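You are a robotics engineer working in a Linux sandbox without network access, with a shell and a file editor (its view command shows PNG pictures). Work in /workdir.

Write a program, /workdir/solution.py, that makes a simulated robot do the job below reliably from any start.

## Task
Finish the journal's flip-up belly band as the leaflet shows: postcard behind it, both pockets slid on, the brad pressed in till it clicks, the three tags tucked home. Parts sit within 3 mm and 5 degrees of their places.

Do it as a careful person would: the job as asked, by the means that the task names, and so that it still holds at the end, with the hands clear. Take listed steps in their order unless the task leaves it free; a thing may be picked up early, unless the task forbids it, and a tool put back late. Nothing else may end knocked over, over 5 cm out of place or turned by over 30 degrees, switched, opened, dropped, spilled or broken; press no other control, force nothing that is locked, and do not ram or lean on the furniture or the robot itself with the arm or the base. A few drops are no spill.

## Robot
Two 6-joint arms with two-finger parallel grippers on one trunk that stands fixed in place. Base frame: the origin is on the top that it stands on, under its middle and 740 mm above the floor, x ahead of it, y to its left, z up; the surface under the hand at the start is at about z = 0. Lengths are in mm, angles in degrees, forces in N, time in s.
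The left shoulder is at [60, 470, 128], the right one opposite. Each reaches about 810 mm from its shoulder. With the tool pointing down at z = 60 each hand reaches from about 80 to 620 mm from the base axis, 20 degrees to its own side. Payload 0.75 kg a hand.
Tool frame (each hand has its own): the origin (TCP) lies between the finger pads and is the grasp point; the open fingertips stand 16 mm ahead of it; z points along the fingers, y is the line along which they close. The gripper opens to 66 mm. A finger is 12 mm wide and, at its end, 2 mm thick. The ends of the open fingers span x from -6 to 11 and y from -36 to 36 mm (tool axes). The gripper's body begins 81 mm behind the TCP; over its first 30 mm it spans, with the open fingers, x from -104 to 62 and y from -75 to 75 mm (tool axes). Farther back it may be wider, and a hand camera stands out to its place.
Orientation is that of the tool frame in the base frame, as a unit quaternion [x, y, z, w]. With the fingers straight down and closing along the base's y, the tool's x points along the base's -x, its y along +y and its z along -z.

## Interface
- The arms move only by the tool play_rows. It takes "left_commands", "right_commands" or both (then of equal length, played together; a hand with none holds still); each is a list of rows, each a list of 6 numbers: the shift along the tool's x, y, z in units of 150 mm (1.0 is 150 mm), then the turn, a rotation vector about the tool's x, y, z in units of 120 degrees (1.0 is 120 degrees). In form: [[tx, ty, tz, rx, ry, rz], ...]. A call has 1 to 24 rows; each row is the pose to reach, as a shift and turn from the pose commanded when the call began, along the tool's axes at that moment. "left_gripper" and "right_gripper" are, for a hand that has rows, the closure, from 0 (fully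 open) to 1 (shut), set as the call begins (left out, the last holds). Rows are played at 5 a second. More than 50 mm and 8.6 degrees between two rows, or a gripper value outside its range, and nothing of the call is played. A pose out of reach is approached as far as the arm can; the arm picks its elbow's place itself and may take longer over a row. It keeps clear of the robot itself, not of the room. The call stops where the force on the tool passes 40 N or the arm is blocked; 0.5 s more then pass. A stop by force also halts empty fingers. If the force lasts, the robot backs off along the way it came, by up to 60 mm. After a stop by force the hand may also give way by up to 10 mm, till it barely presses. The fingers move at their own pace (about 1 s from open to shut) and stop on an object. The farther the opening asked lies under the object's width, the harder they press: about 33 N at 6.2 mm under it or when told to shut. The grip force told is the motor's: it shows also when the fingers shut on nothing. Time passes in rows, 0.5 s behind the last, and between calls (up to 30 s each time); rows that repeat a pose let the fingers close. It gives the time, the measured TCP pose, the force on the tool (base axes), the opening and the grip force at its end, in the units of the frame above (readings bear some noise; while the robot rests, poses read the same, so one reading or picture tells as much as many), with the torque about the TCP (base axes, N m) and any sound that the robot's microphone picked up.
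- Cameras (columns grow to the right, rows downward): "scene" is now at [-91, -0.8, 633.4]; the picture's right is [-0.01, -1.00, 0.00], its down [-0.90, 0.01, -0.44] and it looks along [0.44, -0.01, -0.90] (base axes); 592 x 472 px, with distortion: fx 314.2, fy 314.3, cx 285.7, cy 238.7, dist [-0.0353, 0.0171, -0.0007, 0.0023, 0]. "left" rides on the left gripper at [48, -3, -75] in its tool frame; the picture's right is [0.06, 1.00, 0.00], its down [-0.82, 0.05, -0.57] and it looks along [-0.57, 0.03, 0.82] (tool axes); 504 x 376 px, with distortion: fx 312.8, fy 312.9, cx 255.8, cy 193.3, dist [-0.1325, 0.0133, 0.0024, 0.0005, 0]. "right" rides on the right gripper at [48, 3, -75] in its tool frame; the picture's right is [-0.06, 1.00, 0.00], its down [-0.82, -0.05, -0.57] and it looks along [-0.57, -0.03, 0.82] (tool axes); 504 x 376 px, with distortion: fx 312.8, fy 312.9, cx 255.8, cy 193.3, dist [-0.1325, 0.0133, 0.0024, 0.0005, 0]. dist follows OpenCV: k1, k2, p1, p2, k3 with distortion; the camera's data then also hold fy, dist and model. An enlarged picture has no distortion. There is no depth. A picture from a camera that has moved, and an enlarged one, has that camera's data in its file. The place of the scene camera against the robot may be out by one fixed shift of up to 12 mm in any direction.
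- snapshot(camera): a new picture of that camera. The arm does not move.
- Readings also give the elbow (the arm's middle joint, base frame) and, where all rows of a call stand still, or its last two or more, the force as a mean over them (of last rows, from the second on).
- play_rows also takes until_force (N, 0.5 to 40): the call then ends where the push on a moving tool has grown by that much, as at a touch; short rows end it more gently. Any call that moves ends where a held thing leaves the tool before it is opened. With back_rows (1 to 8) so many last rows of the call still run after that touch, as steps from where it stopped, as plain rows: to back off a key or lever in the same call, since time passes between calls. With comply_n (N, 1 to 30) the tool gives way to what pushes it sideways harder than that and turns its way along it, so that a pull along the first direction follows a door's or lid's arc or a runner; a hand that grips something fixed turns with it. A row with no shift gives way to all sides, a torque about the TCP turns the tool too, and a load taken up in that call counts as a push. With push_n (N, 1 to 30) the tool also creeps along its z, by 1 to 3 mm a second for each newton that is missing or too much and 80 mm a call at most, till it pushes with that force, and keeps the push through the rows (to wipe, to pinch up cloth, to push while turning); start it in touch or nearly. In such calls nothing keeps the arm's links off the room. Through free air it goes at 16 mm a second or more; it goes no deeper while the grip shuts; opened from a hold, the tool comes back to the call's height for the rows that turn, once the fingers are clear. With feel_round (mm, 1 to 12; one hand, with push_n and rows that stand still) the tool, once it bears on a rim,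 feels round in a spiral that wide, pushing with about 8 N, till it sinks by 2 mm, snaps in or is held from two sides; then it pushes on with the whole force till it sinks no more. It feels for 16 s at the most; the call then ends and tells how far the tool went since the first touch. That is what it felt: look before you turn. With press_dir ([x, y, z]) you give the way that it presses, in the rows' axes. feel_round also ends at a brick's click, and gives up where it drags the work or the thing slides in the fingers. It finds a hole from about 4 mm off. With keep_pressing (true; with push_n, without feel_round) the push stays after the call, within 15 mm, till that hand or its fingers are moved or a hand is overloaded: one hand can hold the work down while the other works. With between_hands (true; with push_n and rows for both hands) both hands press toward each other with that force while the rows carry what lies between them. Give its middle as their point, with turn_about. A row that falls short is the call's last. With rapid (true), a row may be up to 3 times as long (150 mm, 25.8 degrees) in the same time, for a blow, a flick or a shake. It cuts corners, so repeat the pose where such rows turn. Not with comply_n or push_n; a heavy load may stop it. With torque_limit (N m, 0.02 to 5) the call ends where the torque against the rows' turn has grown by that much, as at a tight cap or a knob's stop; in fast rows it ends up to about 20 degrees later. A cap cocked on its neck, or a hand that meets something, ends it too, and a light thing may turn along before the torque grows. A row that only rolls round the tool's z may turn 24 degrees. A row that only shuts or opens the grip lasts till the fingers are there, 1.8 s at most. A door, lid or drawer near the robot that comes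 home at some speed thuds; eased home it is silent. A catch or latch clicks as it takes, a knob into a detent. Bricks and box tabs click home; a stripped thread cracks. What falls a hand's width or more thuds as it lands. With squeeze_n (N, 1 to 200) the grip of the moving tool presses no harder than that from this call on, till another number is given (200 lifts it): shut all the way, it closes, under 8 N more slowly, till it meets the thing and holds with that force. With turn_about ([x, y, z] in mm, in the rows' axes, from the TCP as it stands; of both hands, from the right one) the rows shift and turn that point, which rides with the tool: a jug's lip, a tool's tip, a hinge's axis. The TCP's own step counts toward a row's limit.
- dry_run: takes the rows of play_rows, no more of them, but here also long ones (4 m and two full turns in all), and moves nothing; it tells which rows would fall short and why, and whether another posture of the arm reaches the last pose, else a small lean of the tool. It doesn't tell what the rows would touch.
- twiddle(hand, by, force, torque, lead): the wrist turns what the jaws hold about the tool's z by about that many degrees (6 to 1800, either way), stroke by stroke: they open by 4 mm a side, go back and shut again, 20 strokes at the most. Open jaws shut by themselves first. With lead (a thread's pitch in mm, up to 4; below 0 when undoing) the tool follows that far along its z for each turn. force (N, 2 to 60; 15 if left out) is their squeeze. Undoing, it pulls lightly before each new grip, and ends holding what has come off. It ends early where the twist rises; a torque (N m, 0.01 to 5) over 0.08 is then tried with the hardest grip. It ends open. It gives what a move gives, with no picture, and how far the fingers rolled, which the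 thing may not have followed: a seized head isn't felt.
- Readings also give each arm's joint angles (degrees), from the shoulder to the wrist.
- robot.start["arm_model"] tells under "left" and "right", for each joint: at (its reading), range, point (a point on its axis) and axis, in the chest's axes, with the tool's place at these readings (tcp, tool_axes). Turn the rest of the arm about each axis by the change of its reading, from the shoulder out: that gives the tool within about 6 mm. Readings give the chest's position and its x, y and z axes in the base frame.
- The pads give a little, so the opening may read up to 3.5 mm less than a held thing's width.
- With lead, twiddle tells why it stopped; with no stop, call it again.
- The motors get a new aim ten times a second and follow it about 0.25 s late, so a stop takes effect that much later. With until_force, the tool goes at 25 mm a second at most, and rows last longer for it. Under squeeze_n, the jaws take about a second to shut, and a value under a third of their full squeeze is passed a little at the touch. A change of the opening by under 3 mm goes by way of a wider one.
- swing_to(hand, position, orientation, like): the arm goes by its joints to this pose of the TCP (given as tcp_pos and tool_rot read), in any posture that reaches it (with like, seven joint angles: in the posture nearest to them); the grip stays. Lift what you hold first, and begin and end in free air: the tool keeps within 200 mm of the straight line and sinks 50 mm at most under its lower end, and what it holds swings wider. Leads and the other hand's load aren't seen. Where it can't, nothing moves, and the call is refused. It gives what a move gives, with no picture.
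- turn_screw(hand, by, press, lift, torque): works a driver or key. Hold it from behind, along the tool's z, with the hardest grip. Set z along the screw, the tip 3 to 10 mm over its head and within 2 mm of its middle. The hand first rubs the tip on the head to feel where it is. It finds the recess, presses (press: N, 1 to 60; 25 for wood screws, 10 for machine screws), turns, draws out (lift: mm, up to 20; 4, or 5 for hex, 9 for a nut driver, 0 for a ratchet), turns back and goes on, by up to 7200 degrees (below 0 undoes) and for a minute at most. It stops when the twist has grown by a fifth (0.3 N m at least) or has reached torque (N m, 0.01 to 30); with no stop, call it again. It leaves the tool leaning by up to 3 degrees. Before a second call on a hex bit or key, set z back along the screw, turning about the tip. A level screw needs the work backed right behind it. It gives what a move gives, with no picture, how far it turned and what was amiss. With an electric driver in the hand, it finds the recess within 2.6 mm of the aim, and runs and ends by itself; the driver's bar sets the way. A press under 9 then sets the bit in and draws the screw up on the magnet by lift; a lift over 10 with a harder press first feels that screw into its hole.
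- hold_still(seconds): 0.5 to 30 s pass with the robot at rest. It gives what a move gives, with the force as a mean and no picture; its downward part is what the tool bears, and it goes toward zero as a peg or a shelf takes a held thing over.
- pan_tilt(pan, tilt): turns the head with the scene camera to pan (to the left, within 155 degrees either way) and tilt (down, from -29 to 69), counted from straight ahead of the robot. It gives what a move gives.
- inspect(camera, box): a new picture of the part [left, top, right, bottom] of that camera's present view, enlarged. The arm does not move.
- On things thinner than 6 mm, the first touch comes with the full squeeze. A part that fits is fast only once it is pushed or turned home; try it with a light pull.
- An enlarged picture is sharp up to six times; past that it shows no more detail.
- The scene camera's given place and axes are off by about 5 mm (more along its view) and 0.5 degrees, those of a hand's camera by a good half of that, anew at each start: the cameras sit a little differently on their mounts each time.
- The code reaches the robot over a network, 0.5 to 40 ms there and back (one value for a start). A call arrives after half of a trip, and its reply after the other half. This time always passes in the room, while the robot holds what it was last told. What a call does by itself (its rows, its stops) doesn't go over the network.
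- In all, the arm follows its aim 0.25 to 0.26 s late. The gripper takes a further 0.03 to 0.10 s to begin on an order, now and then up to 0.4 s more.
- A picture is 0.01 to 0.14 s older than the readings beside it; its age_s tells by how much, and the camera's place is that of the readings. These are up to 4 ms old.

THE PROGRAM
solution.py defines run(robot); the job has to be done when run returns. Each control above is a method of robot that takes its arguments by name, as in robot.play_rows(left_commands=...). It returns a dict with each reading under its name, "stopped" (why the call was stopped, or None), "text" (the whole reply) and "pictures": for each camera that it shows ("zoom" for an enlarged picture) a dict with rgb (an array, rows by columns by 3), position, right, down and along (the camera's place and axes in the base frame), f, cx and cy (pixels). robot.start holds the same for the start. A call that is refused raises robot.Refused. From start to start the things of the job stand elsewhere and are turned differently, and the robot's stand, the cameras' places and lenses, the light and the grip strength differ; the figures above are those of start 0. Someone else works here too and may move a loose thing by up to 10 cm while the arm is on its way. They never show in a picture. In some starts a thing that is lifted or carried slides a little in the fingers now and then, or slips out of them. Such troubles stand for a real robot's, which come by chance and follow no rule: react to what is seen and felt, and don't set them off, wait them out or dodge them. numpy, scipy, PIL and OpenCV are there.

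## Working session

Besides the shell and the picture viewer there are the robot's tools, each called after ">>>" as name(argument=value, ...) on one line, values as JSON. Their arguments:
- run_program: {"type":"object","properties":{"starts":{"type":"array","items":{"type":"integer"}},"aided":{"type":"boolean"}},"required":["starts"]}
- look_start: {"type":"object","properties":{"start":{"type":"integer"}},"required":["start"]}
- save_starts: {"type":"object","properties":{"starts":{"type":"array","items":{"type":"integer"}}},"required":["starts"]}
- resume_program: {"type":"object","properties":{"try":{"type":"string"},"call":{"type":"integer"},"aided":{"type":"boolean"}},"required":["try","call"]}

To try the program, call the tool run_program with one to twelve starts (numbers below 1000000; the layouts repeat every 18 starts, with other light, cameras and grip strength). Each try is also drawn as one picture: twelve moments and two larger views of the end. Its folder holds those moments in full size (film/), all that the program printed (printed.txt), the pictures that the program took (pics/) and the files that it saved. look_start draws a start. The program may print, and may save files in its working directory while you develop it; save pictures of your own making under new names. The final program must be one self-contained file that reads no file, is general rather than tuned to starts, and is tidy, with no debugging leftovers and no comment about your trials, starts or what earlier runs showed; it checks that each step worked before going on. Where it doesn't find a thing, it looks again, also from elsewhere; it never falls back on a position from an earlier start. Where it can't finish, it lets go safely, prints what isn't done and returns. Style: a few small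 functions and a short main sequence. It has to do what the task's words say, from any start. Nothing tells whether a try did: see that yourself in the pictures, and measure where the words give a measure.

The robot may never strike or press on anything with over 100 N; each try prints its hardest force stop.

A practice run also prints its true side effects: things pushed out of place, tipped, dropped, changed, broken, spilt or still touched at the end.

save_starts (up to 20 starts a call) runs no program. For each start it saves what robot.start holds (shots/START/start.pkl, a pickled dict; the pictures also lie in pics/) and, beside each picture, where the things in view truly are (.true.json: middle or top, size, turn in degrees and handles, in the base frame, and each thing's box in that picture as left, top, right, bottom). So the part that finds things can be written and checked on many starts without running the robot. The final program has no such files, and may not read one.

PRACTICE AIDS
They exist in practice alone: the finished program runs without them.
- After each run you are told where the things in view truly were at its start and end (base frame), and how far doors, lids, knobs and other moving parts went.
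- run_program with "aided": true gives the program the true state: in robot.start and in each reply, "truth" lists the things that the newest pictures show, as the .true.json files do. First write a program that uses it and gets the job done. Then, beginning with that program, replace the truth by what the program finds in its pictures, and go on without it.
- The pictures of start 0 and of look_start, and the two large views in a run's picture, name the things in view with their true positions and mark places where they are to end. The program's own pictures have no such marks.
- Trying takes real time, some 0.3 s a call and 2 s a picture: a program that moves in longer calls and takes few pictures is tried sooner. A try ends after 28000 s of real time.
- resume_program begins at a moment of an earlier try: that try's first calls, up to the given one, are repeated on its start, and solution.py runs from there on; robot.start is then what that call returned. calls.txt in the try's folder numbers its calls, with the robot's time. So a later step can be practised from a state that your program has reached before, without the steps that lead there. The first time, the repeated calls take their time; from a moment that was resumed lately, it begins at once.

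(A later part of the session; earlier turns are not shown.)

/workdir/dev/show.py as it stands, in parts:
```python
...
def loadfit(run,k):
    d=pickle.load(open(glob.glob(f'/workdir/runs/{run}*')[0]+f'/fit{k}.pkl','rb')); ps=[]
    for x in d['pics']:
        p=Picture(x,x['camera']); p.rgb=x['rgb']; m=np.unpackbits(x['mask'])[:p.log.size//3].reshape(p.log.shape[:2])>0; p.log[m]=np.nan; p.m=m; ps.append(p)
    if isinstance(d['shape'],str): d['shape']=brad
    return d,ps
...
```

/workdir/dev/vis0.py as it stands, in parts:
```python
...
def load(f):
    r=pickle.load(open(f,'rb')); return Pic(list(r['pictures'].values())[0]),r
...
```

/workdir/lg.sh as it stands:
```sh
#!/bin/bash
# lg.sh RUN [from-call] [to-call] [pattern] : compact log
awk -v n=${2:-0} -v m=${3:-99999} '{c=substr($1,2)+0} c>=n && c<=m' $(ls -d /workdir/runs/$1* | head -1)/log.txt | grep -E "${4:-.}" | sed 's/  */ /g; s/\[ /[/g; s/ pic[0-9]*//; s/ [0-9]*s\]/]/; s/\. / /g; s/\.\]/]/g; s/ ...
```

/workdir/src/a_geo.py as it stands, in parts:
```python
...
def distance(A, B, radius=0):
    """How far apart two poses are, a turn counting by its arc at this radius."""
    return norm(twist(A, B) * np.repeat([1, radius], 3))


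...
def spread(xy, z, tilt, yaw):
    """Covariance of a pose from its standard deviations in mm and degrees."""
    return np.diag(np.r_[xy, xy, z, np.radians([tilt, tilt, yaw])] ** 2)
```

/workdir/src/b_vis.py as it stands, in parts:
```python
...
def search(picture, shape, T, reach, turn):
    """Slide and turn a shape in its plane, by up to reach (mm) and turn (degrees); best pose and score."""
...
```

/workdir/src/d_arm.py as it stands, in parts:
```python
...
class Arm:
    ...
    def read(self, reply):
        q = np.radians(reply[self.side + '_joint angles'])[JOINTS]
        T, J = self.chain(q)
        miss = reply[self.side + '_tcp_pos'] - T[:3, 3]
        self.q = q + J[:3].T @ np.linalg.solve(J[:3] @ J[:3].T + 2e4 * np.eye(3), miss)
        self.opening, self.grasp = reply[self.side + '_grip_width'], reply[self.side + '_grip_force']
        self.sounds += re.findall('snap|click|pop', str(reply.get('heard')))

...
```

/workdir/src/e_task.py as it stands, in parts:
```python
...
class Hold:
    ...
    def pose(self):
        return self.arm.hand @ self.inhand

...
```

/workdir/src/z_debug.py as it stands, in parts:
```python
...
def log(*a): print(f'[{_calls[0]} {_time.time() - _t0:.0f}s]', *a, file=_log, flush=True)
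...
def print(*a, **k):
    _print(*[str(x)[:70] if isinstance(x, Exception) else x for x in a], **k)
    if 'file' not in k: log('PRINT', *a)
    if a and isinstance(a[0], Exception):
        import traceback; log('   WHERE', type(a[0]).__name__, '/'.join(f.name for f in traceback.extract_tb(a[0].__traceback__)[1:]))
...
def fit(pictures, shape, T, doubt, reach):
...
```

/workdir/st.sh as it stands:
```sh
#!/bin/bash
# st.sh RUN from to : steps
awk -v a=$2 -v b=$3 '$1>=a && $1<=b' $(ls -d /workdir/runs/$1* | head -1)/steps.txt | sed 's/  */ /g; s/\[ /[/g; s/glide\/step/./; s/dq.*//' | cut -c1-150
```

```bash
cd /workdir; ./lg.sh 062_start222 0 560 'PRINT|WHERE|true (open|fern|belly)|NOTE|CHECKPOINT|ANGLE|LOOK|MIS|GAUGE|NOTSTARTED' | sed -n 1,120p
```

```text
[24] CHECKPOINT get_ready
[38] CHECKPOINT left
[42] PRINT the right camera does not show the fingertips
[42] WHERE Trouble calibrate/calibrate_eye
[57] CHECKPOINT right
[70] true open journal [253.0, 69.0, 14.0] -99.0 0 [0.0, 28.0]
[75] ANGLE 95.5 true 97.0 00111111111101133333577721000000000000000000
[78] true belly band [361.0, -9.0, 131.0] 98.2
[101] true fern postcard [167.0, -173.0, 38.0] -89.0 1 [32.0, 44.0]
[104] true fern postcard [249.0, 7.0, 46.0] -99.0 1 [40.0, 53.0]
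[109] true fern postcard [250.0, 8.0, 32.0] -99.0 1 [26.0, 38.0]
[111] true fern postcard [250.0, 9.0, 29.0] -99.0 1 [23.0, 35.0]
[121] true fern postcard [250.0, 9.0, 27.0] -99.0 0 [22.0, 33.0]
[123] GAUGE postcard [0.3 1.6 -0 0.5 -0 -0.1]
[126] LOOK postcard [0.3 1.6 -0.5 0.3 -0.7 0.2]
[126] MIS postcard 1.6
[128] CHECKPOINT postcard
[132] ANGLE 98.5 true 98.2 01011101111120133343777811000000000000000000
[148] CHECKPOINT band
[155] true belly band [242.0, 10.0, 28.0] -0.0
[198] true open journal [283.0, 70.0, 14.0] -95.0 0 [0.0, 28.0]
[198] true fern postcard [285.0, 10.0, 27.0] -95.0 0 [22.0, 33.0]
[198] true belly band [277.0, 11.0, 28.0] 0.2
[198] true belly band leaflet [505.0, 222.0, 133.0] -90.0 0 [0.0, 265.0]
[201] true open journal [287.0, 72.0, 14.0] -94.0 0 [0.0, 28.0]
[201] true fern postcard [289.0, 11.0, 27.0] -94.0 0 [22.0, 33.0]
[201] true belly band [282.0, 12.0, 30.0] 1.1
[201] true belly band leaflet [508.0, 222.0, 133.0] -90.0 0 [0.0, 265.0]
[207] true open journal [289.0, 74.0, 14.0] -94.0 0 [0.0, 28.0]
[207] true fern postcard [311.0, 12.0, 27.0] -94.0 0 [22.0, 33.0]
[207] true belly band [284.0, 15.0, 30.0] 1.6
[207] true belly band leaflet [509.0, 223.0, 133.0] -90.0 0 [0.0, 265.0]
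[208] true fern postcard [312.0, 12.0, 27.0] -94.0 0 [22.0, 33.0]
[215] PRINT the right hand has met something
[215] WHERE Trouble finish/place_part/slide_home/glide/step
[216] true open journal [292.0, 78.0, 14.0] -93.0 0 [0.0, 28.0]
[216] true fern postcard [339.0, 14.0, 27.0] -94.0 0 [22.0, 33.0]
[216] true belly band [288.0, 18.0, 31.0] 1.7
[216] true belly band leaflet [511.0, 223.0, 133.0] -90.0 0 [0.0, 265.0]
[222] true open journal [293.0, 78.0, 14.0] -93.0 0 [0.0, 28.0]
[222] true fern postcard [342.0, 14.0, 27.0] -94.0 0 [22.0, 33.0]
[226] GAUGE rose pocket [-0.4 -44.4 0.1 -0.6 0 0.3]
[229] true belly band [288.0, 18.0, 28.0] -0.0
[232] LOOK rose pocket [-0.4 -44.4 0.4 -0.7 0.4 0.1]
[232] MIS rose pocket 44.4
[247] true open journal [293.0, 79.0, 14.0] -93.0 0 [0.0, 28.0]
[247] true fern postcard [342.0, 15.0, 27.0] -94.0 0 [22.0, 33.0]
[247] true belly band [289.0, 19.0, 28.0] 0.0
[250] true open journal [303.0, 80.0, 14.0] -91.0 0 [0.0, 28.0]
[250] true fern postcard [372.0, 18.0, 28.0] -91.0 1 [22.0, 34.0]
[250] true belly band [301.0, 20.0, 29.0] 0.9
[250] true belly band leaflet [516.0, 224.0, 133.0] -90.0 0 [0.0, 265.0]
[254] PRINT the right hand has met something
[254] WHERE Trouble finish/place_part/slide_home/glide/step
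[255] true open journal [308.0, 82.0, 14.0] -90.0 0 [0.0, 28.0]
[255] true fern postcard [378.0, 21.0, 27.0] -90.0 0 [22.0, 33.0]
[255] true belly band [307.0, 22.0, 28.0] -0.0
[255] true belly band leaflet [519.0, 225.0, 133.0] -90.0 0 [0.0, 265.0]
[262] true fern postcard [378.0, 21.0, 27.0] -91.0 0 [22.0, 33.0]
[266] GAUGE rose pocket [-0.6 -25.1 0.1 -0.1 0.1 0.3]
[272] LOOK rose pocket [-0.6 -25.1 0.8 -0.3 -0.2 0 ]
[272] MIS rose pocket 25.1
[286] true open journal [308.0, 84.0, 14.0] -90.0 0 [0.0, 28.0]
[286] true fern postcard [379.0, 22.0, 27.0] -90.0 0 [22.0, 33.0]
[286] true belly band [308.0, 24.0, 28.0] -0.0
[297] true open journal [309.0, 84.0, 14.0] -89.0 0 [0.0, 28.0]
[297] true fern postcard [380.0, 24.0, 27.0] -89.0 0 [22.0, 33.0]
[297] true belly band [309.0, 24.0, 29.0] 0.8
[297] true belly band leaflet [520.0, 225.0, 133.0] -89.0 0 [0.0, 265.0]
[304] true belly band [309.0, 24.0, 30.0] 1.1
[316] true fern postcard [380.0, 20.0, 27.0] -89.0 0 [22.0, 33.0]
[318] GAUGE rose pocket [-0.5 0.6 0 0.2 0 0 ]
[321] true belly band [309.0, 24.0, 28.0] -0.0
[323] LOOK rose pocket [-0.5 0.6 0.9 0.1 -0.3 -0.4]
[323] MIS rose pocket 0.7
[325] CHECKPOINT rose
[374] true open journal [337.0, 90.0, 14.0] -86.0 0 [0.0, 28.0]
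[374] true fern postcard [411.0, 31.0, 27.0] -86.0 0 [22.0, 33.0]
[374] true belly band [340.0, 30.0, 29.0] 1.0
[374] true belly band leaflet [540.0, 230.0, 133.0] -86.0 0 [0.0, 265.0]
[377] true open journal [337.0, 91.0, 14.0] -86.0 0 [0.0, 28.0]
[377] true belly band [340.0, 31.0, 30.0] 1.1
[386] true open journal [337.0, 92.0, 14.0] -86.0 0 [0.0, 28.0]
[386] true fern postcard [411.0, 32.0, 27.0] -86.0 0 [22.0, 33.0]
[386] true belly band [340.0, 32.0, 29.0] 0.8
[386] true belly band leaflet [541.0, 231.0, 133.0] -86.0 0 [0.0, 265.0]
[394] true belly band [340.0, 32.0, 29.0] 0.9
[400] true open journal [337.0, 93.0, 14.0] -86.0 0 [0.0, 28.0]
[400] true fern postcard [411.0, 33.0, 27.0] -86.0 0 [22.0, 33.0]
[400] true belly band [340.0, 33.0, 29.0] 0.9
[420] GAUGE blue pocket None
[423] true belly band [340.0, 33.0, 28.0] -0.0
[426] LOOK blue pocket [-0.9 -27.2 -0.2 0.2 -0.2 0.2]
[426] MIS blue pocket 27.2
[442] true open journal [337.0, 93.0, 14.0] -87.0 0 [0.0, 28.0]
[442] true belly band [340.0, 34.0, 28.0] -0.0
[442] true belly band leaflet [541.0, 231.0, 133.0] -87.0 0 [0.0, 265.0]
[454] true open journal [337.0, 94.0, 14.0] -87.0 0 [0.0, 28.0]
[462] true open journal [337.0, 93.0, 14.0] -87.0 0 [0.0, 28.0]
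[464] GAUGE blue pocket [0 -1 -0 0 -0 0]
[467] true belly band [340.0, 33.0, 28.0] -0.0
[468] LOOK blue pocket [0 -1 -0.5 0.1 -0.1 -0 ]
[468] MIS blue pocket 1.0
[470] CHECKPOINT blue
[510] PRINT DROP brad at 0.30
[510] WHERE Trouble finish/press_brad/_ca/carry/hop
[555] PRINT DROP brad at 0.26
[555] WHERE Trouble finish/press_brad/_ca/carry/hop
```

View /workdir/runs/062_start222/film.png

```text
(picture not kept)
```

```bash
cd /workdir; ./lg.sh 062_start222 24 58 'fit|PRINT' | grep -v "sight_journal.*sup 0\.[0-4]"; ./lg.sh 062_start222 149 216 'fit|rel|PRINT|true rose'; ./st.sh 062_start222 160 215 | cut -c1-120
```

```text
[24] fit7 look_for striped tag sup 0.86 at [290.6 -243.8 14.4 -89.8 -0.2 -0.2] d [0.3 -0.2 -0.4 -0.1 0 -0 ]
[28] fit8 calibrate_eye sup 1.00 at [189.7 148.8 150.3 -54.2 -0.2 0 ] d [2.1 -0.1 1.1 -0 0 0 ]
[28] fit9 calibrate_eye sup 1.00 at [189.7 148.8 150.3 -54.2 -0.2 0 ] d [0 -0 -0 -0 0 0]
[29] fit10 sight_journal sup 0.87 at [251.5 67.2 0.2 -101.3 0.8 2.6] d [3.4 -2.4 0.2 0.2 -2.7 1.8]
[29] fit11 sight_journal sup 0.86 at [251.5 67.2 0.2 -101.3 0.8 2.6] d [-0 0 -0 0 -0 0]
[32] fit12 sight_journal sup 0.92 at [248.9 78 -0.2 -99.1 0.1 0.2] d [9 0.2 -0.2 0 -0.2 4 ]
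[32] fit13 sight_journal sup 0.91 at [248.8 78 -0.2 -99.1 0.1 0.2] d [-0 -0 -0 -0 -0 0]
[35] fit14 sight_journal sup 0.88 at [247.9 77.9 0.5 -99.2 -0.5 0.1] d [-0.2 0.1 0.5 -0.5 0 -0.1]
[35] fit15 sight_journal sup 0.88 at [247.9 77.9 0.4 -99.2 -0.5 0.1] d [0 -0 -0 0 -0 0]
[38] fit16 refit_thick sup 0.92 at [248 77.7 0 -99.1 -0 0 ] d [-0 -0.1 0 -0 -0 -0 ]
[42] fit17 calibrate_eye sup 0.51 at [169 31.8 150.7 35.8 -0.4 -0.5] d [-1.5 1.9 0.7 0 0 -0 ]
[42] fit18 calibrate_eye sup 0.48 at [169 31.8 150.7 35.8 -0.4 -0.5] d [0 0 -0 -0 -0 0]
[42] PRINT the right camera does not show the fingertips
[47] fit19 calibrate_eye sup 0.47 at [168.6 29.5 151.8 35.9 -0.3 -0.3] d [-1.5 1.9 0.8 0 0 -0 ]
[47] fit20 calibrate_eye sup 0.53 at [168.7 30 150.9 35.9 -0.3 -0.3] d [0.2 0.5 -0.9 -0 -0 0 ]
[48] fit21 sight_journal sup 0.96 at [229 103.2 -2.6 -97.7 4.3 -2.2] d [5.5 1.1 -2.6 4.6 1.6 1.4]
[48] fit22 sight_journal sup 0.96 at [229 103.2 -2.6 -97.7 4.3 -2.2] d [-0 -0 0 0 -0 0]
[51] fit23 sight_journal sup 0.90 at [246.7 79.2 1.2 -99.3 0.4 0.5] d [-1.4 -6.6 1.2 0.3 -0.6 -0.3]
[51] fit24 sight_journal sup 0.88 at [246.7 79.2 1.2 -99.3 0.4 0.5] d [-0 -0 -0 0 0 -0]
[54] fit25 sight_journal sup 0.94 at [250.4 76.7 -0.2 -99.1 0.2 -0.2] d [2.4 -1 -0.2 0.2 0.2 -4 ]
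[54] fit26 sight_journal sup 0.94 at [250.4 76.7 -0.2 -99.1 0.2 -0.2] d [-0 -0 0 0 0 -0]
[57] fit27 refit_thick sup 0.93 at [248 77.7 0 -99.1 -0 -0 ] d [-0 0 0 -0 0 0]
[150] fit48 refit_thick sup 0.92 at [256 74.9 -0 -98.9 -0 0 ] d [-0 -0 -0 -0 -0 -0]
[152] fit49 look_for rose pocket sup 0.93 at [333.5 -138.3 15.8 -89.9 -0.1 0.1] d [-0.3 0.1 0.5 -0 0.1 -0 ]
[155] fit50 observe rose pocket sup 0.80 at [332.2 -141.3 14.6 -89.7 0.4 -0.1] d [-1.3 -3 -1.2 0.6 0.2 0.2]
[157] fit51 observe rose pocket sup 0.89 at [332.1 -141.2 14.3 -89.6 0.3 -0.4] d [-0.2 0.1 -0.3 -0.1 0.3 0 ]
[175] true rose pocket [331.0, -142.0, 42.0] -90.0 1 [36.0, 47.0]
[175] fit52 check rose pocket sup 0.93 at [332.7 -138.4 36.4 -89.4 -0.7 -0.3] d [-0.1 1.9 0.5 -0.7 -0.2 0 ]
[178] true rose pocket [92.0, 33.0, 44.0] -99.0 0 [39.0, 49.0]
[178] fit53 check rose pocket sup 0.81 at [98 38.5 39 -98.9 -0.1 -0.2] d [-0.1 -0 0 0.1 0.2 -0 ]
[179] fit54 observe journal sup 0.97 at [255.9 75.6 -0.6 -99 -0 0 ] d [-0.1 0.7 -0.5 -0 0 -0.1]
[179] rel rose pocket [1.3 -200.2 15 0 -0 -0.2] thread_pocket
[183] true rose pocket [94.0, 34.0, 30.0] -99.0 1 [24.0, 35.0]
[183] fit55 check rose pocket sup 0.85 at [99.5 39.9 25.1 -98.8 0.2 0 ] d [-0.1 0 0.1 0.3 0.1 0.1]
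[184] fit56 observe journal sup 0.85 at [259.5 75.2 -0.4 -99 -0 0 ] d [3.7 -0.4 0.2 -0 0 -0 ]
[184] rel rose pocket [-0.1 -202.6 0.9 0.2 0.2 -0 ] thread_pocket
[189] true rose pocket [110.0, 32.0, 30.0] -99.0 0 [24.0, 35.0]
[189] fit57 check rose pocket sup 0.83 at [116.2 37.2 25.2 -99.2 -0.5 0.2] d [0.2 -0.1 -0 -0.5 -0.2 -0.1]
[190] fit58 observe journal sup 0.91 at [259.3 74.9 -0.3 -98.9 -0 0 ] d [-0.2 -0.3 0.1 -0 0 0.1]
[190] rel rose pocket [-0.6 -185.6 0.8 -0.3 -0.5 0.2] thread_pocket
[195] true rose pocket [121.0, 30.0, 30.0] -99.0 0 [25.0, 35.0]
[195] fit59 check rose pocket sup 0.83 at [127 35.3 25.1 -98.9 -0.4 -0.4] d [-0 0 0 -0.2 0.1 -0 ]
[196] fit60 observe journal sup 0.93 at [258.3 74.7 -0.3 -98.9 -0 0 ] d [-1 -0.3 -0.1 -0 0 -0 ]
[196] rel rose pocket [-0.8 -173.6 0.8 -0 -0.4 -0.4] slide_home
[198] true rose pocket [154.0, 24.0, 32.0] -98.0 2 [26.0, 38.0]
[198] fit61 check rose pocket sup 0.83 at [159.1 28 27.3 -98.2 -0.3 -2.5] d [-0 -0 0 0.1 0 -0 ]
[199] fit62 observe journal sup 0.08 at [258.7 77 -1.4 -99.8 -0 0 ] d [0.4 2.4 -1.1 0 -0 -0.9]
[199] fit63 observe journal sup 0.09 at [258.4 77.1 -3 -99.9 -0 -0 ] d [0 2.4 -2.6 0 0 -1 ]
[199] fit64 observe journal sup 0.09 at [258.3 77.2 -3 -100 -0 -0 ] d [-0.1 0.1 -0.1 -0 -0 -0 ]
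[199] fit65 observe journal sup 0.69 at [256.1 77.7 -0.5 -94.8 -0.1 -0.1] d [-2.2 3 -0.2 -0.1 0.1 4.1]
[199] fit66 observe journal sup 0.69 at [255.3 77.8 -0.6 -94.8 -0.2 -0.1] d [-0.8 0 -0 -0 0 0 ]
[199] rel rose pocket [-2.3 -141.8 3 -3.4 -0.2 -2.4] slide_home
[201] true rose pocket [193.0, 18.0, 34.0] -95.0 2 [28.0, 40.0]
[201] fit67 check rose pocket sup 0.68 at [197.9 22.3 28.9 -94.8 0.1 -2.1] d [0 0 -0.2 0.4 -0.2 0 ]
[202] fit68 observe journal sup 0.63 at [256 78.9 -0.7 -93.9 -0.2 -0.1] d [0.7 1.1 -0.2 -0 -0 0.9]
[202] fit69 observe journal sup 0.62 at [247.7 79.4 -0.8 -93.8 -0.2 -0.1] d [-7.6 1.6 -0.2 -0 -0 0.9]
[202] fit70 observe journal sup 0.64 at [247.1 79.5 -0.8 -93.9 -0.2 -0.1] d [-0.6 0.1 -0 -0 -0 -0 ]
[202] fit71 observe journal sup 0.64 at [247.1 79.5 -0.9 -93.9 -0.3 -0.1] d [-8.2 1.7 -0.3 -0.2 -0 0.9]
[202] fit72 observe journal sup 0.64 at [247 79.5 -0.9 -93.9 -0.4 -0.1] d [-0 0 -0 -0 -0 -0]
[202] rel rose pocket [0.4 -104.2 4.8 -0.9 0.2 -2 ] slide_home
[204] true rose pocket [231.0, 17.0, 33.0] -94.0 2 [27.0, 39.0]
[204] fit73 check rose pocket sup 0.71 at [235.2 20.8 27.8 -93.9 0.1 -2 ] d [0.1 0 0.1 0.1 -0.5 0 ]
[205] fit74 observe journal sup 0.68 at [256.7 78.5 -0.7 -93.9 -0.2 -0.1] d [0.6 -0.3 -0 -0 -0 -0 ]
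[205] fit75 observe journal sup 0.69 at [252.4 78.9 -0.8 -93.9 -0.2 -0.1] d [-3.6 -0 -0.1 -0 -0 -0 ]
[205] fit76 observe journal sup 0.69 at [252.4 78.9 -0.8 -93.9 -0.2 -0.1] d [-0.1 0 -0 -0 -0 0 ]
[205] fit77 observe journal sup 0.71 at [248.1 79.2 -0.9 -93.9 -0.3 -0.1] d [-7.9 0.3 -0.1 -0.1 -0 0 ]
[205] fit78 observe journal sup 0.70 at [248.1 79.2 -0.9 -93.9 -0.3 -0.1] d [0 0 -0 -0 -0 -0]
[205] rel rose pocket [-0.8 -67.5 3.8 0 0.3 -1.9] slide_home
[207] true rose pocket [267.0, 16.0, 33.0] -94.0 3 [27.0, 39.0]
[207] fit79 check rose pocket sup 0.72 at [271.6 19.7 28.4 -94.1 0.4 -2.2] d [0 -0 0 -0.1 -0.1 -0 ]
[208] fit80 observe journal sup 0.67 at [258.9 80.7 -0.4 -93.7 -0.2 -0.1] d [2.3 2.1 0.3 -0 -0 0.2]
[208] fit81 observe journal sup 0.63 at [249.5 81.3 -0.5 -93.8 -0.2 -0.1] d [-7.1 2.8 0.3 -0 -0 0.1]
[208] fit82 observe journal sup 0.63 at [249.5 81.3 -0.5 -93.8 -0.2 -0 ] d [-0 0 -0 -0 -0 -0.1]
[208] fit83 observe journal sup 0.63 at [249.4 81.3 -0.5 -93.7 -0.3 0 ] d [-7.2 2.8 0.2 -0.1 -0.1 0.1]
[208] fit84 observe journal sup 0.63 at [249.4 81.3 -0.6 -93.7 -0.3 0 ] d [-0 0 -0 -0 -0 0]
[208] rel rose pocket [0.1 -33.4 4.1 -0.3 0.6 -2.2] slide_home
[215] PRINT the right hand has met something
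[216] true rose pocket [295.0, 18.0, 33.0] -94.0 1 [27.0, 38.0]
[216] fit85 check rose pocket sup 0.68 at [299.7 22 28.2 -93.8 -0 -0.8] d [-0 -0 0 -0.3 0.1 -0.1]
160 r . at [331.7 -140.7 26.5 0.6 0.2 0.6] w 66.0 g 0 F [0.2 0.8 2.5] err [-0.4 0.5 0.4] 
161 r . at [331.5 -140.8 23.2 0.5 0.3 0.6] w 66.0 g 0 F [0.1 1.1 2.1] err [-0.4 0.1 0.4] 
162 r . at [330.9 -141.6 18.9 0.4 0.7 0.3] w 66.0 g 0 F [-2.3 -2.4 1.9] err [-1.1 -0.4 -0.2] 
163 r . at [332.5 -140.2 19.9 0.3 0.5 0.6] w 66.0 g 0 F [-1.7 -1.3 -0.1] err [0.4 1. 0.8] 
164 r . at [332. -140.6 19.9 0.3 0.6 0.5] w 66.0 g 0 F [-0.9 -0.5 -0.5] err [-0. 0.6 0.8] 
165 r . at [332.7 -141.2 19.8 0.3 0.3 0.2] w 66.0 g 0 F [0.4 -0.4 0.5] err [0.6 0. 0.7] 
166 r . at [332.4 -140. 15.4 0.2 0.5 0.4] w 66.0 g 0 F [1.1 0.7 1.7] err [0.3 1.2 -0.7] 
167 r . at [332.4 -140.2 15.6 0.5 0.4 0.4] w 66.0 g 0 F [1.6 2.4 -2.2] err [0.4 1. -0.6] 
168 r . at [332.6 -140.4 15.8 0.4 0.4 0.3] w 66.0 g 0 F [1.9 2.4 -1.7] err [0.5 0.8 -0.3] 
169 r take/grip at [332.8 -140.8 15.9 0.6 0.3 0.2] w 57.7 g 12 F [1.3 2. -0.1]
170 r take/grip at [332.8 -140.7 16.1 0.6 0.2 0.2] w 57.7 g 11 F [0.8 1. 0.1]
171 r . at [333.3 -140.6 19.2 0.5 0.5 -0. ] w 57.7 g 11 F [0. 0.1 -2.5] err [0.5 0.1 -0.9] 
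172 r . at [333.6 -139.8 23.4 0.5 0.2 0.3] w 57.7 g 12 F [3.7 3.4 -1.4] err [0.7 0.9 -0.7] 
173 r . at [333. -140.7 26.4 0.5 0.4 -0. ] w 57.7 g 12 F [0.6 0. -2.9] err [0.2 0. -1.7] 
174 r lift/move at [333.3 -140.2 37.3 0.6 0.5 -0. ] w 57.7 g 12 F [0. -0.7 -3.7]
176 r hop/move at [100.3 35.1 38.2 -8.7 -0.3 0.5] w 57.6 g 11 F [-0.1 -6.2 -0.3]
177 r hop/move at [98.4 36.5 39.9 -8.9 0.1 0.6] w 57.6 g 11 F [-1.3 -4.2 0.2]
180 r . at [99.5 36.4 34.7 -8.8 -0.2 0.6] w 57.6 g 12 F [1. 1.8 1.5] err [0.5 -0.4 -0.7] 
181 r . at [99.6 36.3 29.8 -8.9 -0.2 0.3] w 57.6 g 11 F [-0.3 -1.9 1. ] err [0. -0.9 -1.1] 
182 r . at [100. 37.9 25.9 -8.9 -0.2 0.5] w 57.6 g 11 F [0.3 -0.8 1.1] err [-0.3 0.4 -0.5] 
185 r . at [103.5 37.3 25.3 -8.8 -0.2 0.4] w 57.6 g 11 F [-0.5 -1.4 -1.7] err [0.2 -0.1 -0.6] 
186 r . at [106.5 36.7 26. -9. -0.2 0.3] w 57.6 g 12 F [0.4 5.8 -2. ] err [-0.1 -0.2 -0.1] 
187 r . at [110.1 36.6 26.3 -9.1 -0.1 0.4] w 57.6 g 12 F [0.7 4.8 -0.5] err [0.2 0.3 0.2] 
188 r . at [116.5 35.3 26. -9.2 -0.1 0.3] w 57.6 g 12 F [0.7 5.8 -0.7] err [-0.3 0.1 -0.2] 
191 r . at [119.6 35.4 26.2 -9.1 0.2 0.5] w 57.6 g 11 F [0. 6.6 -0.7] err [-0.6 0.7 0.1] 
192 r . at [123.9 34.4 26. -9.1 0.2 0.6] w 57.6 g 12 F [0.8 6.1 0. ] err [-0.1 0.3 -0. ] 
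193 r . at [127. 33.5 25.6 -9.1 0.2 0.5] w 57.6 g 11 F [0.5 5.9 -1.4] err [-0.7 -0. -0.5] 
194 r . at [127.4 33.4 25.8 -8.9 0.4 0.6] w 57.6 g 12 F [-1.2 7.7 -0.8] err [-4.1 0.5 -0.3] 
197 r slide_home/move at [159.5 26.1 28. -8.2 2.5 0.5] w 57.6 g 12 F [-4. 2.5 -2.3]
200 r slide_home/move at [198.4 20.4 29.9 -4.8 2.2 0.5] w 57.5 g 12 F [-1.9 -5.8 -0.1]
203 r slide_home/move at [235.6 18.9 28.7 -4. 2.5 0.4] w 57.5 g 11 F [-5.2 -7. -0.8]
206 r slide_home/move at [272. 17.8 29.2 -4.1 2.8 0.8] w 57.6 g 12 F [-4.9 -5.2 3.5]
209 r . at [274.6 18.5 29.2 -4.1 2.9 0.5] w 57.6 g 12 F [-3.7 -4.2 2.7] err [-2.2 0.9 0.5] 
210 r . at [278.3 18.7 29. -3.9 2.7 0.7] w 57.6 g 11 F [-6.3 -8.7 3.4] err [-3.3 1.4 0.9] 
211 r . at [282.3 18.6 29.2 -3.6 2.6 0.8] w 57.6 g 11 F [-7.4 -8.8 4.4] err [-4. 1.7 1.6] 
212 r . at [286.4 18.9 29.4 -3.7 2.3 0.9] w 57.6 g 12 F [-4.9 -3. 6.5] err [-4.6 2.3 2.3] 
213 r . at [291.9 19.2 29.1 -3.7 2. 0.7] w 57.6 g 11 F [-6. -6.4 3.3] err [-3.9 2.8 2.6] 
214 r . at [296.5 19. 29.1 -3.8 1.4 0.5] w 57.6 g 11 F [-7.8 -9. 4.4] err [-4.1 2.9 3.1] 
215 r . at [300.2 20.1 29. -3.7 1.3 0.6] w 57.6 g 11 F [-8.3 -8.1 5.9] err [-5.2 4.4 3.6] 
```

```bash
cd /workdir; cat dev/show.py; python - <<'EOF'
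import pickle,cv2,numpy as np
ims=[]
for k in (17,20,9):
    d=pickle.load(open(f'/workdir/runs/062_start222/fit{k}.pkl','rb'))
    ims.append(np.hstack([p['rgb'] for p in d['pics']]))
cv2.imwrite('/workdir/pics/b.png',cv2.resize(np.vstack(ims)[...,::-1],None,fx=0.7,fy=0.7))
EOF
grep -h "calibrate_eye" runs/0[3-6]*/log.txt | awk '{print $6}' | sort | uniq -c | head -30
```

```text
# show.py run scale cols fit numbers...
exec(open('/workdir/dev/t.py').read())
def loadfit(run,k):
    d=pickle.load(open(glob.glob(f'/workdir/runs/{run}*')[0]+f'/fit{k}.pkl','rb')); ps=[]
    for x in d['pics']:
        p=Picture(x,x['camera']); p.rgb=x['rgb']; m=np.unpackbits(x['mask'])[:p.log.size//3].reshape(p.log.shape[:2])>0; p.log[m]=np.nan; p.m=m; ps.append(p)
    if isinstance(d['shape'],str): d['shape']=brad
    return d,ps
if __name__=='__main__':
    ims=[]; sc=float(sys.argv[2])
    for k in sys.argv[4:]:
        d,ps=loadfit(sys.argv[1],k.rstrip('n'))
        for p in ps:
            p.rgb=p.rgb.copy(); p.rgb[p.m,2]=np.minimum(p.rgb[p.m,2].astype(int)+40,255)
            im=draw(p,[] if k[-1]=='n' else [(d['shape'],d['T'])],sc); cv2.putText(im,f"{k} {d['name']} {d['sup']:.2f}",(3,14),0,.5,(0,255,255),1); ims.append(im)
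    sheet(ims,int(sys.argv[3]))
      1 
    468 sup
```

View /workdir/pics/b.png

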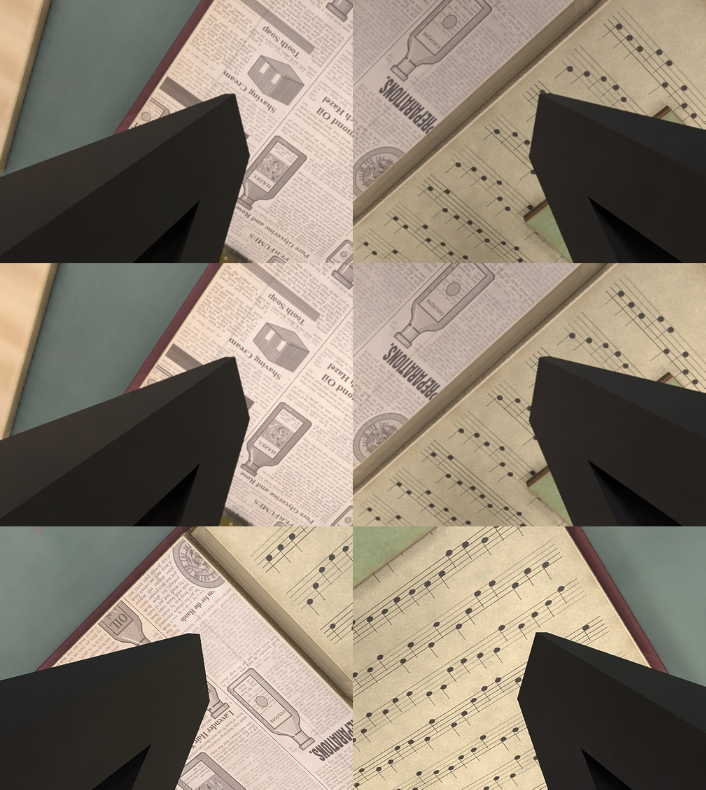

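```bash
cd /workdir; python dev/show.py 062_start222 0.8 2 17 20 9; grep -h "calibrate_eye" runs/0[3-6]*/log.txt | awk '{print $7}' | sort | uniq -c | head -30; grep "calibrate_eye" runs/0[3-6]*/log.txt | awk '$7<0.9' | sed 's/  */ /g' | cut -c1-170 | head -40
```

```text
      1 
      1 0.47
      1 0.48
      1 0.51
      1 0.53
      1 0.66
      2 0.70
      3 0.72
     48 0.75
      7 0.78
      8 0.81
      8 0.84
     13 0.88
      7 0.91
      5 0.94
     22 0.97
    340 1.00
runs/040_start1/log.txt:[24 38s] fit7 pic15 calibrate_eye sup 0.88 at [168.4 134.5 151.7 -45.7 -0.6 0.3] d [-0.9 -0.2 0.9 0. -0. -0. ]
runs/040_start1/log.txt:[24 38s] fit8 pic15 calibrate_eye sup 0.88 at [168.4 134.5 151.7 -45.7 -0.6 0.3] d [ 0. -0. 0. 0. -0. -0.]
runs/040_start4/log.txt:[27 43s] fit7 pic15 calibrate_eye sup 0.75 at [179.3 160.2 152. -48.4 -0.3 -0.1] d [-3.2 2. -0.1 0. -0. -0. ]
runs/040_start4/log.txt:[27 43s] fit8 pic15 calibrate_eye sup 0.75 at [179.3 160.2 152. -48.4 -0.3 -0.1] d [-0. 0. -0. 0. -0. -0.]
runs/040_start4/log.txt:[43 71s] fit16 pic22 calibrate_eye sup 0.84 at [176.1 38.5 150.2 41.6 -0.2 -0.4] d [ 0.2 0.5 -0.5 -0. -0. 0. ]
runs/040_start4/log.txt:[43 71s] fit17 pic22 calibrate_eye sup 0.88 at [176.1 38.5 150.2 41.6 -0.2 -0.4] d [-0. -0. -0. -0. -0. 0.]
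runs/041_start0/log.txt:[26 54s] fit7 pic15 calibrate_eye sup 0.72 at [221.2 158.3 153.2 -56.7 -0.3 -0.1] d [ 2.4 -0.7 1.6 0. -0. -0. ]
runs/041_start0/log.txt:[26 54s] fit8 pic15 calibrate_eye sup 0.75 at [221.3 158.3 153.1 -56.7 -0.3 -0.1] d [ 0. -0. -0. 0. -0. -0.]
runs/041_start0/log.txt:[41 81s] fit16 pic22 calibrate_eye sup 0.75 at [194.3 44.7 145.2 33.1 -0.1 -0.6] d [ 0. 2.6 -3.8 -0. -0. 0. ]
runs/041_start0/log.txt:[41 81s] fit17 pic22 calibrate_eye sup 0.75 at [194.3 44.7 145.2 33.1 -0.1 -0.6] d [ 0. 0. -0. -0. -0. 0.]
runs/041_start1/log.txt:[24 45s] fit7 pic15 calibrate_eye sup 0.88 at [169. 134.6 151.9 -45.7 -0.6 0.2] d [-0.9 -0.2 0.9 0. -0. -0. ]
runs/041_start1/log.txt:[24 45s] fit8 pic15 calibrate_eye sup 0.88 at [169. 134.6 151.9 -45.7 -0.6 0.2] d [ 0. 0. -0. 0. -0. -0.]
runs/041_start5/log.txt:[24 51s] fit7 pic15 calibrate_eye sup 0.75 at [155.2 150.1 151.9 -52.9 -0.1 0.1] d [-0.3 2. 1.2 0. -0. -0. ]
runs/041_start5/log.txt:[24 51s] fit8 pic15 calibrate_eye sup 0.75 at [155.2 150.1 151.9 -52.9 -0.1 0.1] d [ 0. 0. 0. 0. -0. -0.]
runs/041_start5/log.txt:[39 79s] fit16 pic22 calibrate_eye sup 0.75 at [139.8 29.1 148.8 37.1 -0.3 -0.8] d [-0.6 2.6 -0.1 0. 0. -0. ]
runs/041_start5/log.txt:[39 79s] fit17 pic22 calibrate_eye sup 0.75 at [139.8 29.1 148.8 37.1 -0.3 -0.8] d [ 0. 0. 0. 0. 0. -0.]
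runs/041_start7/log.txt:[41 86s] fit16 pic22 calibrate_eye sup 0.78 at [145.9 21.1 145.9 39.8 -0.2 -0.7] d [ 0.8 1.1 -2.6 0. 0. -0. ]
runs/041_start7/log.txt:[41 86s] fit17 pic22 calibrate_eye sup 0.78 at [145.9 21.1 145.9 39.8 -0.2 -0.7] d [ 0. 0. -0. 0. 0. -0.]
runs/041_start9/log.txt:[25 54s] fit7 pic15 calibrate_eye sup 0.75 at [176.1 118.5 147.9 -51.8 -0.3 -0.1] d [ 0.7 -4.9 -3.4 0. -0. -0. ]
runs/041_start9/log.txt:[25 55s] fit8 pic15 calibrate_eye sup 0.75 at [176.1 118.5 147.9 -51.8 -0.3 -0.1] d [ 0. -0. -0. 0. -0. -0.]
runs/046_start1/log.txt:[27 54s] fit8 pic17 calibrate_eye sup 0.88 at [169.1 133.2 151.8 -45.9 -0.5 0.2] d [-0.9 -0.2 0.9 0. -0. -0. ]
runs/046_start1/log.txt:[27 54s] fit9 pic17 calibrate_eye sup 0.88 at [169.1 133.2 151.8 -45.9 -0.5 0.2] d [-0. 0. -0. 0. -0. -0.]
runs/046_start7/log.txt:[47 91s] fit17 pic24 calibrate_eye sup 0.78 at [146.1 22.2 146.6 40. -0.2 -0.5] d [ 0.8 1.1 -2.6 0. 0. -0. ]
runs/046_start7/log.txt:[47 91s] fit18 pic24 calibrate_eye sup 0.78 at [146.1 22.2 146.6 39.9 -0.2 -0.5] d [ 0. 0. -0. 0. 0. -0.]
runs/050_start114/log.txt:[29 55s] fit8 pic17 calibrate_eye sup 0.75 at [192.5 148.2 146.8 -54.9 -0.5 -0.1] d [ 1.3 0.3 -5.5 0. -0. -0. ]
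runs/050_start114/log.txt:[29 55s] fit9 pic17 calibrate_eye sup 0.75 at [192.5 148.2 146.8 -54.9 -0.5 -0.1] d [ 0. -0. -0. 0. -0. -0.]
runs/050_start121/log.txt:[43 98s] fit17 pic24 calibrate_eye sup 0.75 at [161.7 26. 148.6 53. -0.2 -0.5] d [ 1. 1.8 -0.4 -0. -0. 0. ]
runs/050_start121/log.txt:[43 98s] fit18 pic24 calibrate_eye sup 0.75 at [161.7 26. 148.6 53. -0.2 -0.5] d [ 0. -0. -0. -0. -0. 0.]
runs/052_start126/log.txt:[40 106s] fit17 pic24 calibrate_eye sup 0.75 at [201. 39.4 149. 33.3 -0.2 -0.4] d [-0.2 -1. -1. -0. -0. 0. ]
runs/052_start126/log.txt:[40 106s] fit18 pic24 calibrate_eye sup 0.75 at [201. 39.4 149. 33.3 -0.2 -0.4] d [ 0. 0. -0. -0. -0. 0.]
runs/052_start131/log.txt:[42 105s] fit17 pic24 calibrate_eye sup 0.75 at [146.5 30.9 142.7 37.3 -0.1 -0.6] d [ 4.8 1.5 -6.5 -0. -0. 0. ]
runs/052_start131/log.txt:[42 105s] fit18 pic24 calibrate_eye sup 0.75 at [146.5 30.9 142.7 37.3 -0.1 -0.6] d [ 0. 0. -0. -0. -0. 0.]
runs/052_start132/log.txt:[42 93s] fit17 pic24 calibrate_eye sup 0.72 at [165.4 28.4 148.8 35.5 -0.2 -0.5] d [-2.2 3.2 -0.8 -0. -0. 0. ]
runs/052_start132/log.txt:[42 93s] fit18 pic24 calibrate_eye sup 0.66 at [165.4 28.4 148.7 35.5 -0.2 -0.5] d [ 0. -0. -0. -0. -0. 0.]
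runs/052_start133/log.txt:[42 103s] fit21 pic24 calibrate_eye sup 0.81 at [152.1 19.5 147. 39.8 0.7 1.6] d [-0.1 0.7 -1.9 -0. -0. 0. ]
runs/052_start133/log.txt:[42 103s] fit22 pic24 calibrate_eye sup 0.75 at [152.2 19.5 146.9 39.8 0.7 1.6] d [ 0. 0. -0.1 -0. -0. 0. ]
runs/052_start134/log.txt:[26 71s] fit8 pic17 calibrate_eye sup 0.84 at [151.6 113.6 150. -16.8 -0.1 -0.1] d [-2.5 0.4 0.1 0. -0. -0. ]
runs/052_start134/log.txt:[26 71s] fit9 pic17 calibrate_eye sup 0.84 at [151.6 113.6 150. -16.8 -0.1 -0.1] d [ 0. 0. 0. 0. -0. -0.]
runs/052_start136/log.txt:[27 77s] fit8 pic17 calibrate_eye sup 0.75 at [151.9 146.1 145.3 -53.3 0.2 0.1] d [ 1.5 -3.1 -3.2 0. -0. -0. ]
runs/052_start136/log.txt:[27 77s] fit9 pic17 calibrate_eye sup 0.75 at [151.9 146.1 145.3 -53.3 0.2 0.1] d [ 0. -0. -0. 0. -0. -0.]
```

View /workdir/pics/a.png

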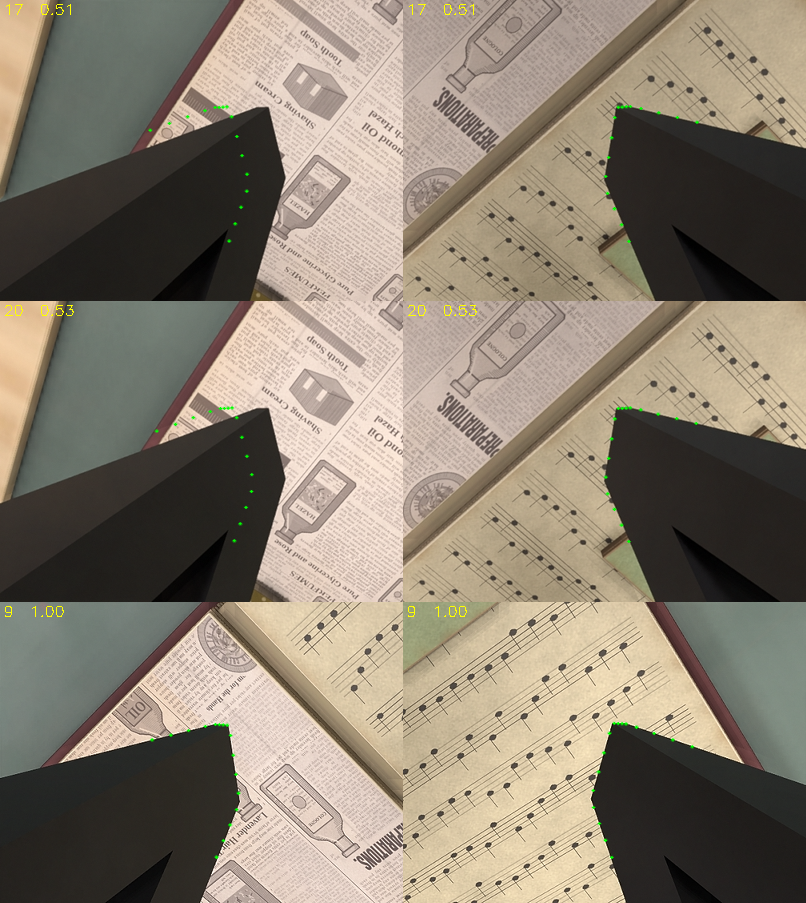

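```bash
cd /workdir; ./st.sh 062_start222 39 42; cat > dev/eye.py <<'EOF'
import sys; sys.argv=['x']
__name__='x'
exec(open('/workdir/dev/show.py').read())
import re
out=[]
for f in sorted(glob.glob('/workdir/runs/0[4-9]*/log.txt')):
    run=f.split('/')[3]
    ks=[int(m[1]) for l in open(f) if (m:=re.search(r'fit(\d+) pic\d+ calibrate_eye',l))][::2]
    for k in ks:
        try: d,ps=loadfit(run,k)
        except Exception as e: continue
        hand,tips=d['T0'],d['shape']
        T=hand
        for reach in (6,1.5): T,s=fit(ps,tips,T,spread(3,3,0.01,0.01),reach)
        best=(T,s); view=(hand-ps[0].camera)[:3,3]; view/=norm(view); res=[]
        for depth in (0,6,-6,12,-12):
            U=pose(view*depth)@hand
            for reach in (6,1.5): U,u=fit(ps,tips,U,spread(3,3,0.01,0.01),reach)
            res.append(u)
            best=max(best,(U,u),key=lambda x:x[1])
        e=(inv(hand)@best[0])[:3,3]; out.append(np.r_[e,(best[0]-hand)[:3,3]@view,best[1]])
        if best[1]<0.86 or distance(best[0],T)>0.3: print(run,k,f'{s:.2f}->{best[1]:.2f} moved {distance(best[0],T):.1f}',e.round(1),np.round(res,2))
out=np.array(out); print(len(out),out.mean(0),out.std(0),abs(out).max(0))
EOF
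python dev/eye.py
```

```text
39 r calibrate/move at [171.2 28.8 148.7 35.8 -0.3 -0.6] w 66.0 g 0 F [-1.5 -7.7 -2.4]
40 r . at [170.6 29.8 150. 35.8 -0.4 -0.5] w 66.0 g 0 F [0. -2.4 -1.7] err [1.1 0.3 -0. ] 
040_start4 7 0.75->0.75 moved 0.0 [-3.6 -1.1 -0.1] [0.75 0.75 0.75 0.45 0.75]
041_start0 7 0.75->0.75 moved 0.0 [1.9 1.7 1.5] [0.75 0.75 0.75 0.64 0.49]
041_start0 16 0.75->0.75 moved 0.0 [ 1.4  2.2 -3.8] [0.75 0.75 0.75 0.75 0.47]
041_start5 7 0.75->0.75 moved 0.0 [-1.8  0.9  1.2] [0.75 0.75 0.75 0.75 0.75]
041_start5 16 0.75->0.75 moved 0.0 [ 1.   2.4 -0.1] [0.75 0.75 0.75 0.45 0.52]
041_start7 16 0.78->0.78 moved 0.0 [ 1.3  0.3 -2.6] [0.78 0.78 0.78 0.78 0.52]
041_start9 7 0.75->0.75 moved 0.0 [ 4.3 -2.5 -3.5] [0.75 0.75 0.53 0.75 0.45]
046_start1 29 0.03->0.04 moved 12.4 [ -0.    7.1 -10. ] [0.03 0.03 0.03 0.04 0.03]
046_start7 17 0.78->0.78 moved 0.0 [ 1.3  0.3 -2.6] [0.78 0.78 0.78 0.78 0.48]
050_start114 8 0.75->0.75 moved 0.0 [ 0.5  1.3 -5.5] [0.75 0.75 0.75 0.75 0.48]
050_start12 17 0.75->0.75 moved 0.0 [ 2.   0.3 -0.4] [0.75 0.75 0.75 0.75 0.75]
050_start121 17 0.75->0.75 moved 0.0 [ 2.   0.3 -0.4] [0.75 0.75 0.75 0.75 0.75]
052_start126 17 0.75->0.75 moved 0.0 [-0.7 -0.7 -1. ] [0.75 0.75 0.75 0.75 0.75]
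052_start131 17 0.75->0.75 moved 0.0 [ 4.7 -1.6 -6.6] [0.75 0.75 0.51 0.75 0.41]
052_start132 17 0.66->0.66 moved 0.0 [ 0.1  3.8 -0.8] [0.66 0.66 0.66 0.48 0.49]
052_start133 21 0.75->0.75 moved 0.0 [ 0.4  0.6 -2. ] [0.75 0.75 0.75 0.75 0.75]
052_start134 8 0.84->0.84 moved 0.0 [-2.5 -0.4  0.1] [0.84 0.84 0.84 0.84 0.84]
052_start136 8 0.75->0.75 moved 0.0 [ 3.4 -0.6 -3.2] [0.75 0.75 0.75 0.75 0.47]
053_start131 17 0.75->0.75 moved 0.0 [ 4.7 -1.6 -6.6] [0.75 0.75 0.59 0.75 0.44]
053_start133 18 0.81->0.81 moved 0.0 [ 0.4  0.6 -1.9] [0.81 0.81 0.78 0.78 0.81]
053_start134 8 0.84->0.84 moved 0.0 [-2.5 -0.4  0.1] [0.84 0.84 0.84 0.84 0.84]
053_start140 8 0.75->0.75 moved 0.0 [ 1.4 -3.3  4.9] [0.75 0.51 0.75 0.44 0.54]
054_start131 17 0.75->0.75 moved 0.0 [ 4.7 -1.6 -6.5] [0.75 0.75 0.54 0.75 0.41]
054_start147 17 0.84->0.84 moved 0.0 [ 3.4  1.6 -2.6] [0.84 0.84 0.84 0.84 0.45]
054_start149 17 0.75->0.75 moved 0.0 [-3.8  0.7  0.4] [0.75 0.75 0.75 0.44 0.75]
054_start156 17 0.72->0.72 moved 0.0 [ 3.5  1.9 -0.2] [0.72 0.72 0.72 0.72 0.49]
054_start161 17 0.75->0.75 moved 0.0 [ 1.  -3.5 -2.3] [0.75 0.75 0.51 0.54 0.51]
055_start163 8 0.81->0.81 moved 0.0 [ 5.9  1.1 -1.9] [0.81 0.81 0.56 0.81 0.18]
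055_start166 8 0.75->0.75 moved 0.0 [-2.9 -1.5  3.3] [0.75 0.75 0.75 0.5  0.75]
055_start173 8 0.75->0.75 moved 0.0 [1.  1.2 1.6] [0.75 0.75 0.75 0.75 0.75]
057_start187 17 0.78->0.78 moved 0.0 [ 0.5 -0.8 -4.2] [0.78 0.78 0.78 0.78 0.46]
057_start195 17 0.75->0.75 moved 0.0 [-0.9  0.7  3.6] [0.75 0.75 0.75 0.54 0.75]
057_start197 8 0.75->0.75 moved 0.0 [-3.2  0.5  5.4] [0.75 0.75 0.75 0.41 0.75]
058_start163 8 0.81->0.81 moved 0.0 [ 5.9  1.1 -1.9] [0.81 0.81 0.57 0.81 0.16]
061_start203 8 0.75->0.75 moved 0.0 [-0.4 -1.2  3.5] [0.75 0.75 0.75 0.62 0.75]
061_start203 17 0.75->0.75 moved 0.0 [-3.5 -0.9  2.4] [0.75 0.75 0.75 0.42 0.75]
061_start212 17 0.75->0.75 moved 0.0 [-2.5  0.2  0.5] [0.75 0.75 0.75 0.75 0.75]
061_start214 8 0.81->0.81 moved 0.0 [-1.4  1.6  1.3] [0.81 0.81 0.81 0.46 0.81]
062_start221 17 0.75->0.75 moved 0.0 [-3.5 -2.4  2.3] [0.75 0.57 0.75 0.41 0.75]
062_start222 17 0.48->0.97 moved 7.7 [ 3.1  4.8 -5.9] [0.48 0.97 0.51 0.97 0.41]
062_start222 19 0.53->0.97 moved 6.8 [ 3.1  4.8 -5.9] [0.53 0.97 0.54 0.97 0.41]
062_start224 8 0.70->0.70 moved 0.0 [-0.6 -0.7  0.3] [0.7 0.7 0.7 0.7 0.7]
234 [ 0.1  -0.1  -0.18  0.21  0.95] [2.46 1.82 3.03 3.48 0.11] [ 6.74  7.06  9.96 11.74  1.  ]
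```

```bash
cd /workdir; python dev/show.py 052_start132 0.7 2 18; cp pics/a.png pics/c1.png; python dev/show.py 062_start224 0.7 2 9; cp pics/a.png pics/c2.png; python dev/show.py 057_start197 0.7 2 9; python -c "
import cv2,numpy as np
cv2.imwrite('pics/b.png',np.vstack([cv2.imread(f'pics/{n}.png') for n in ('c1','c2','a')]))"
```

```text
(no output)
```

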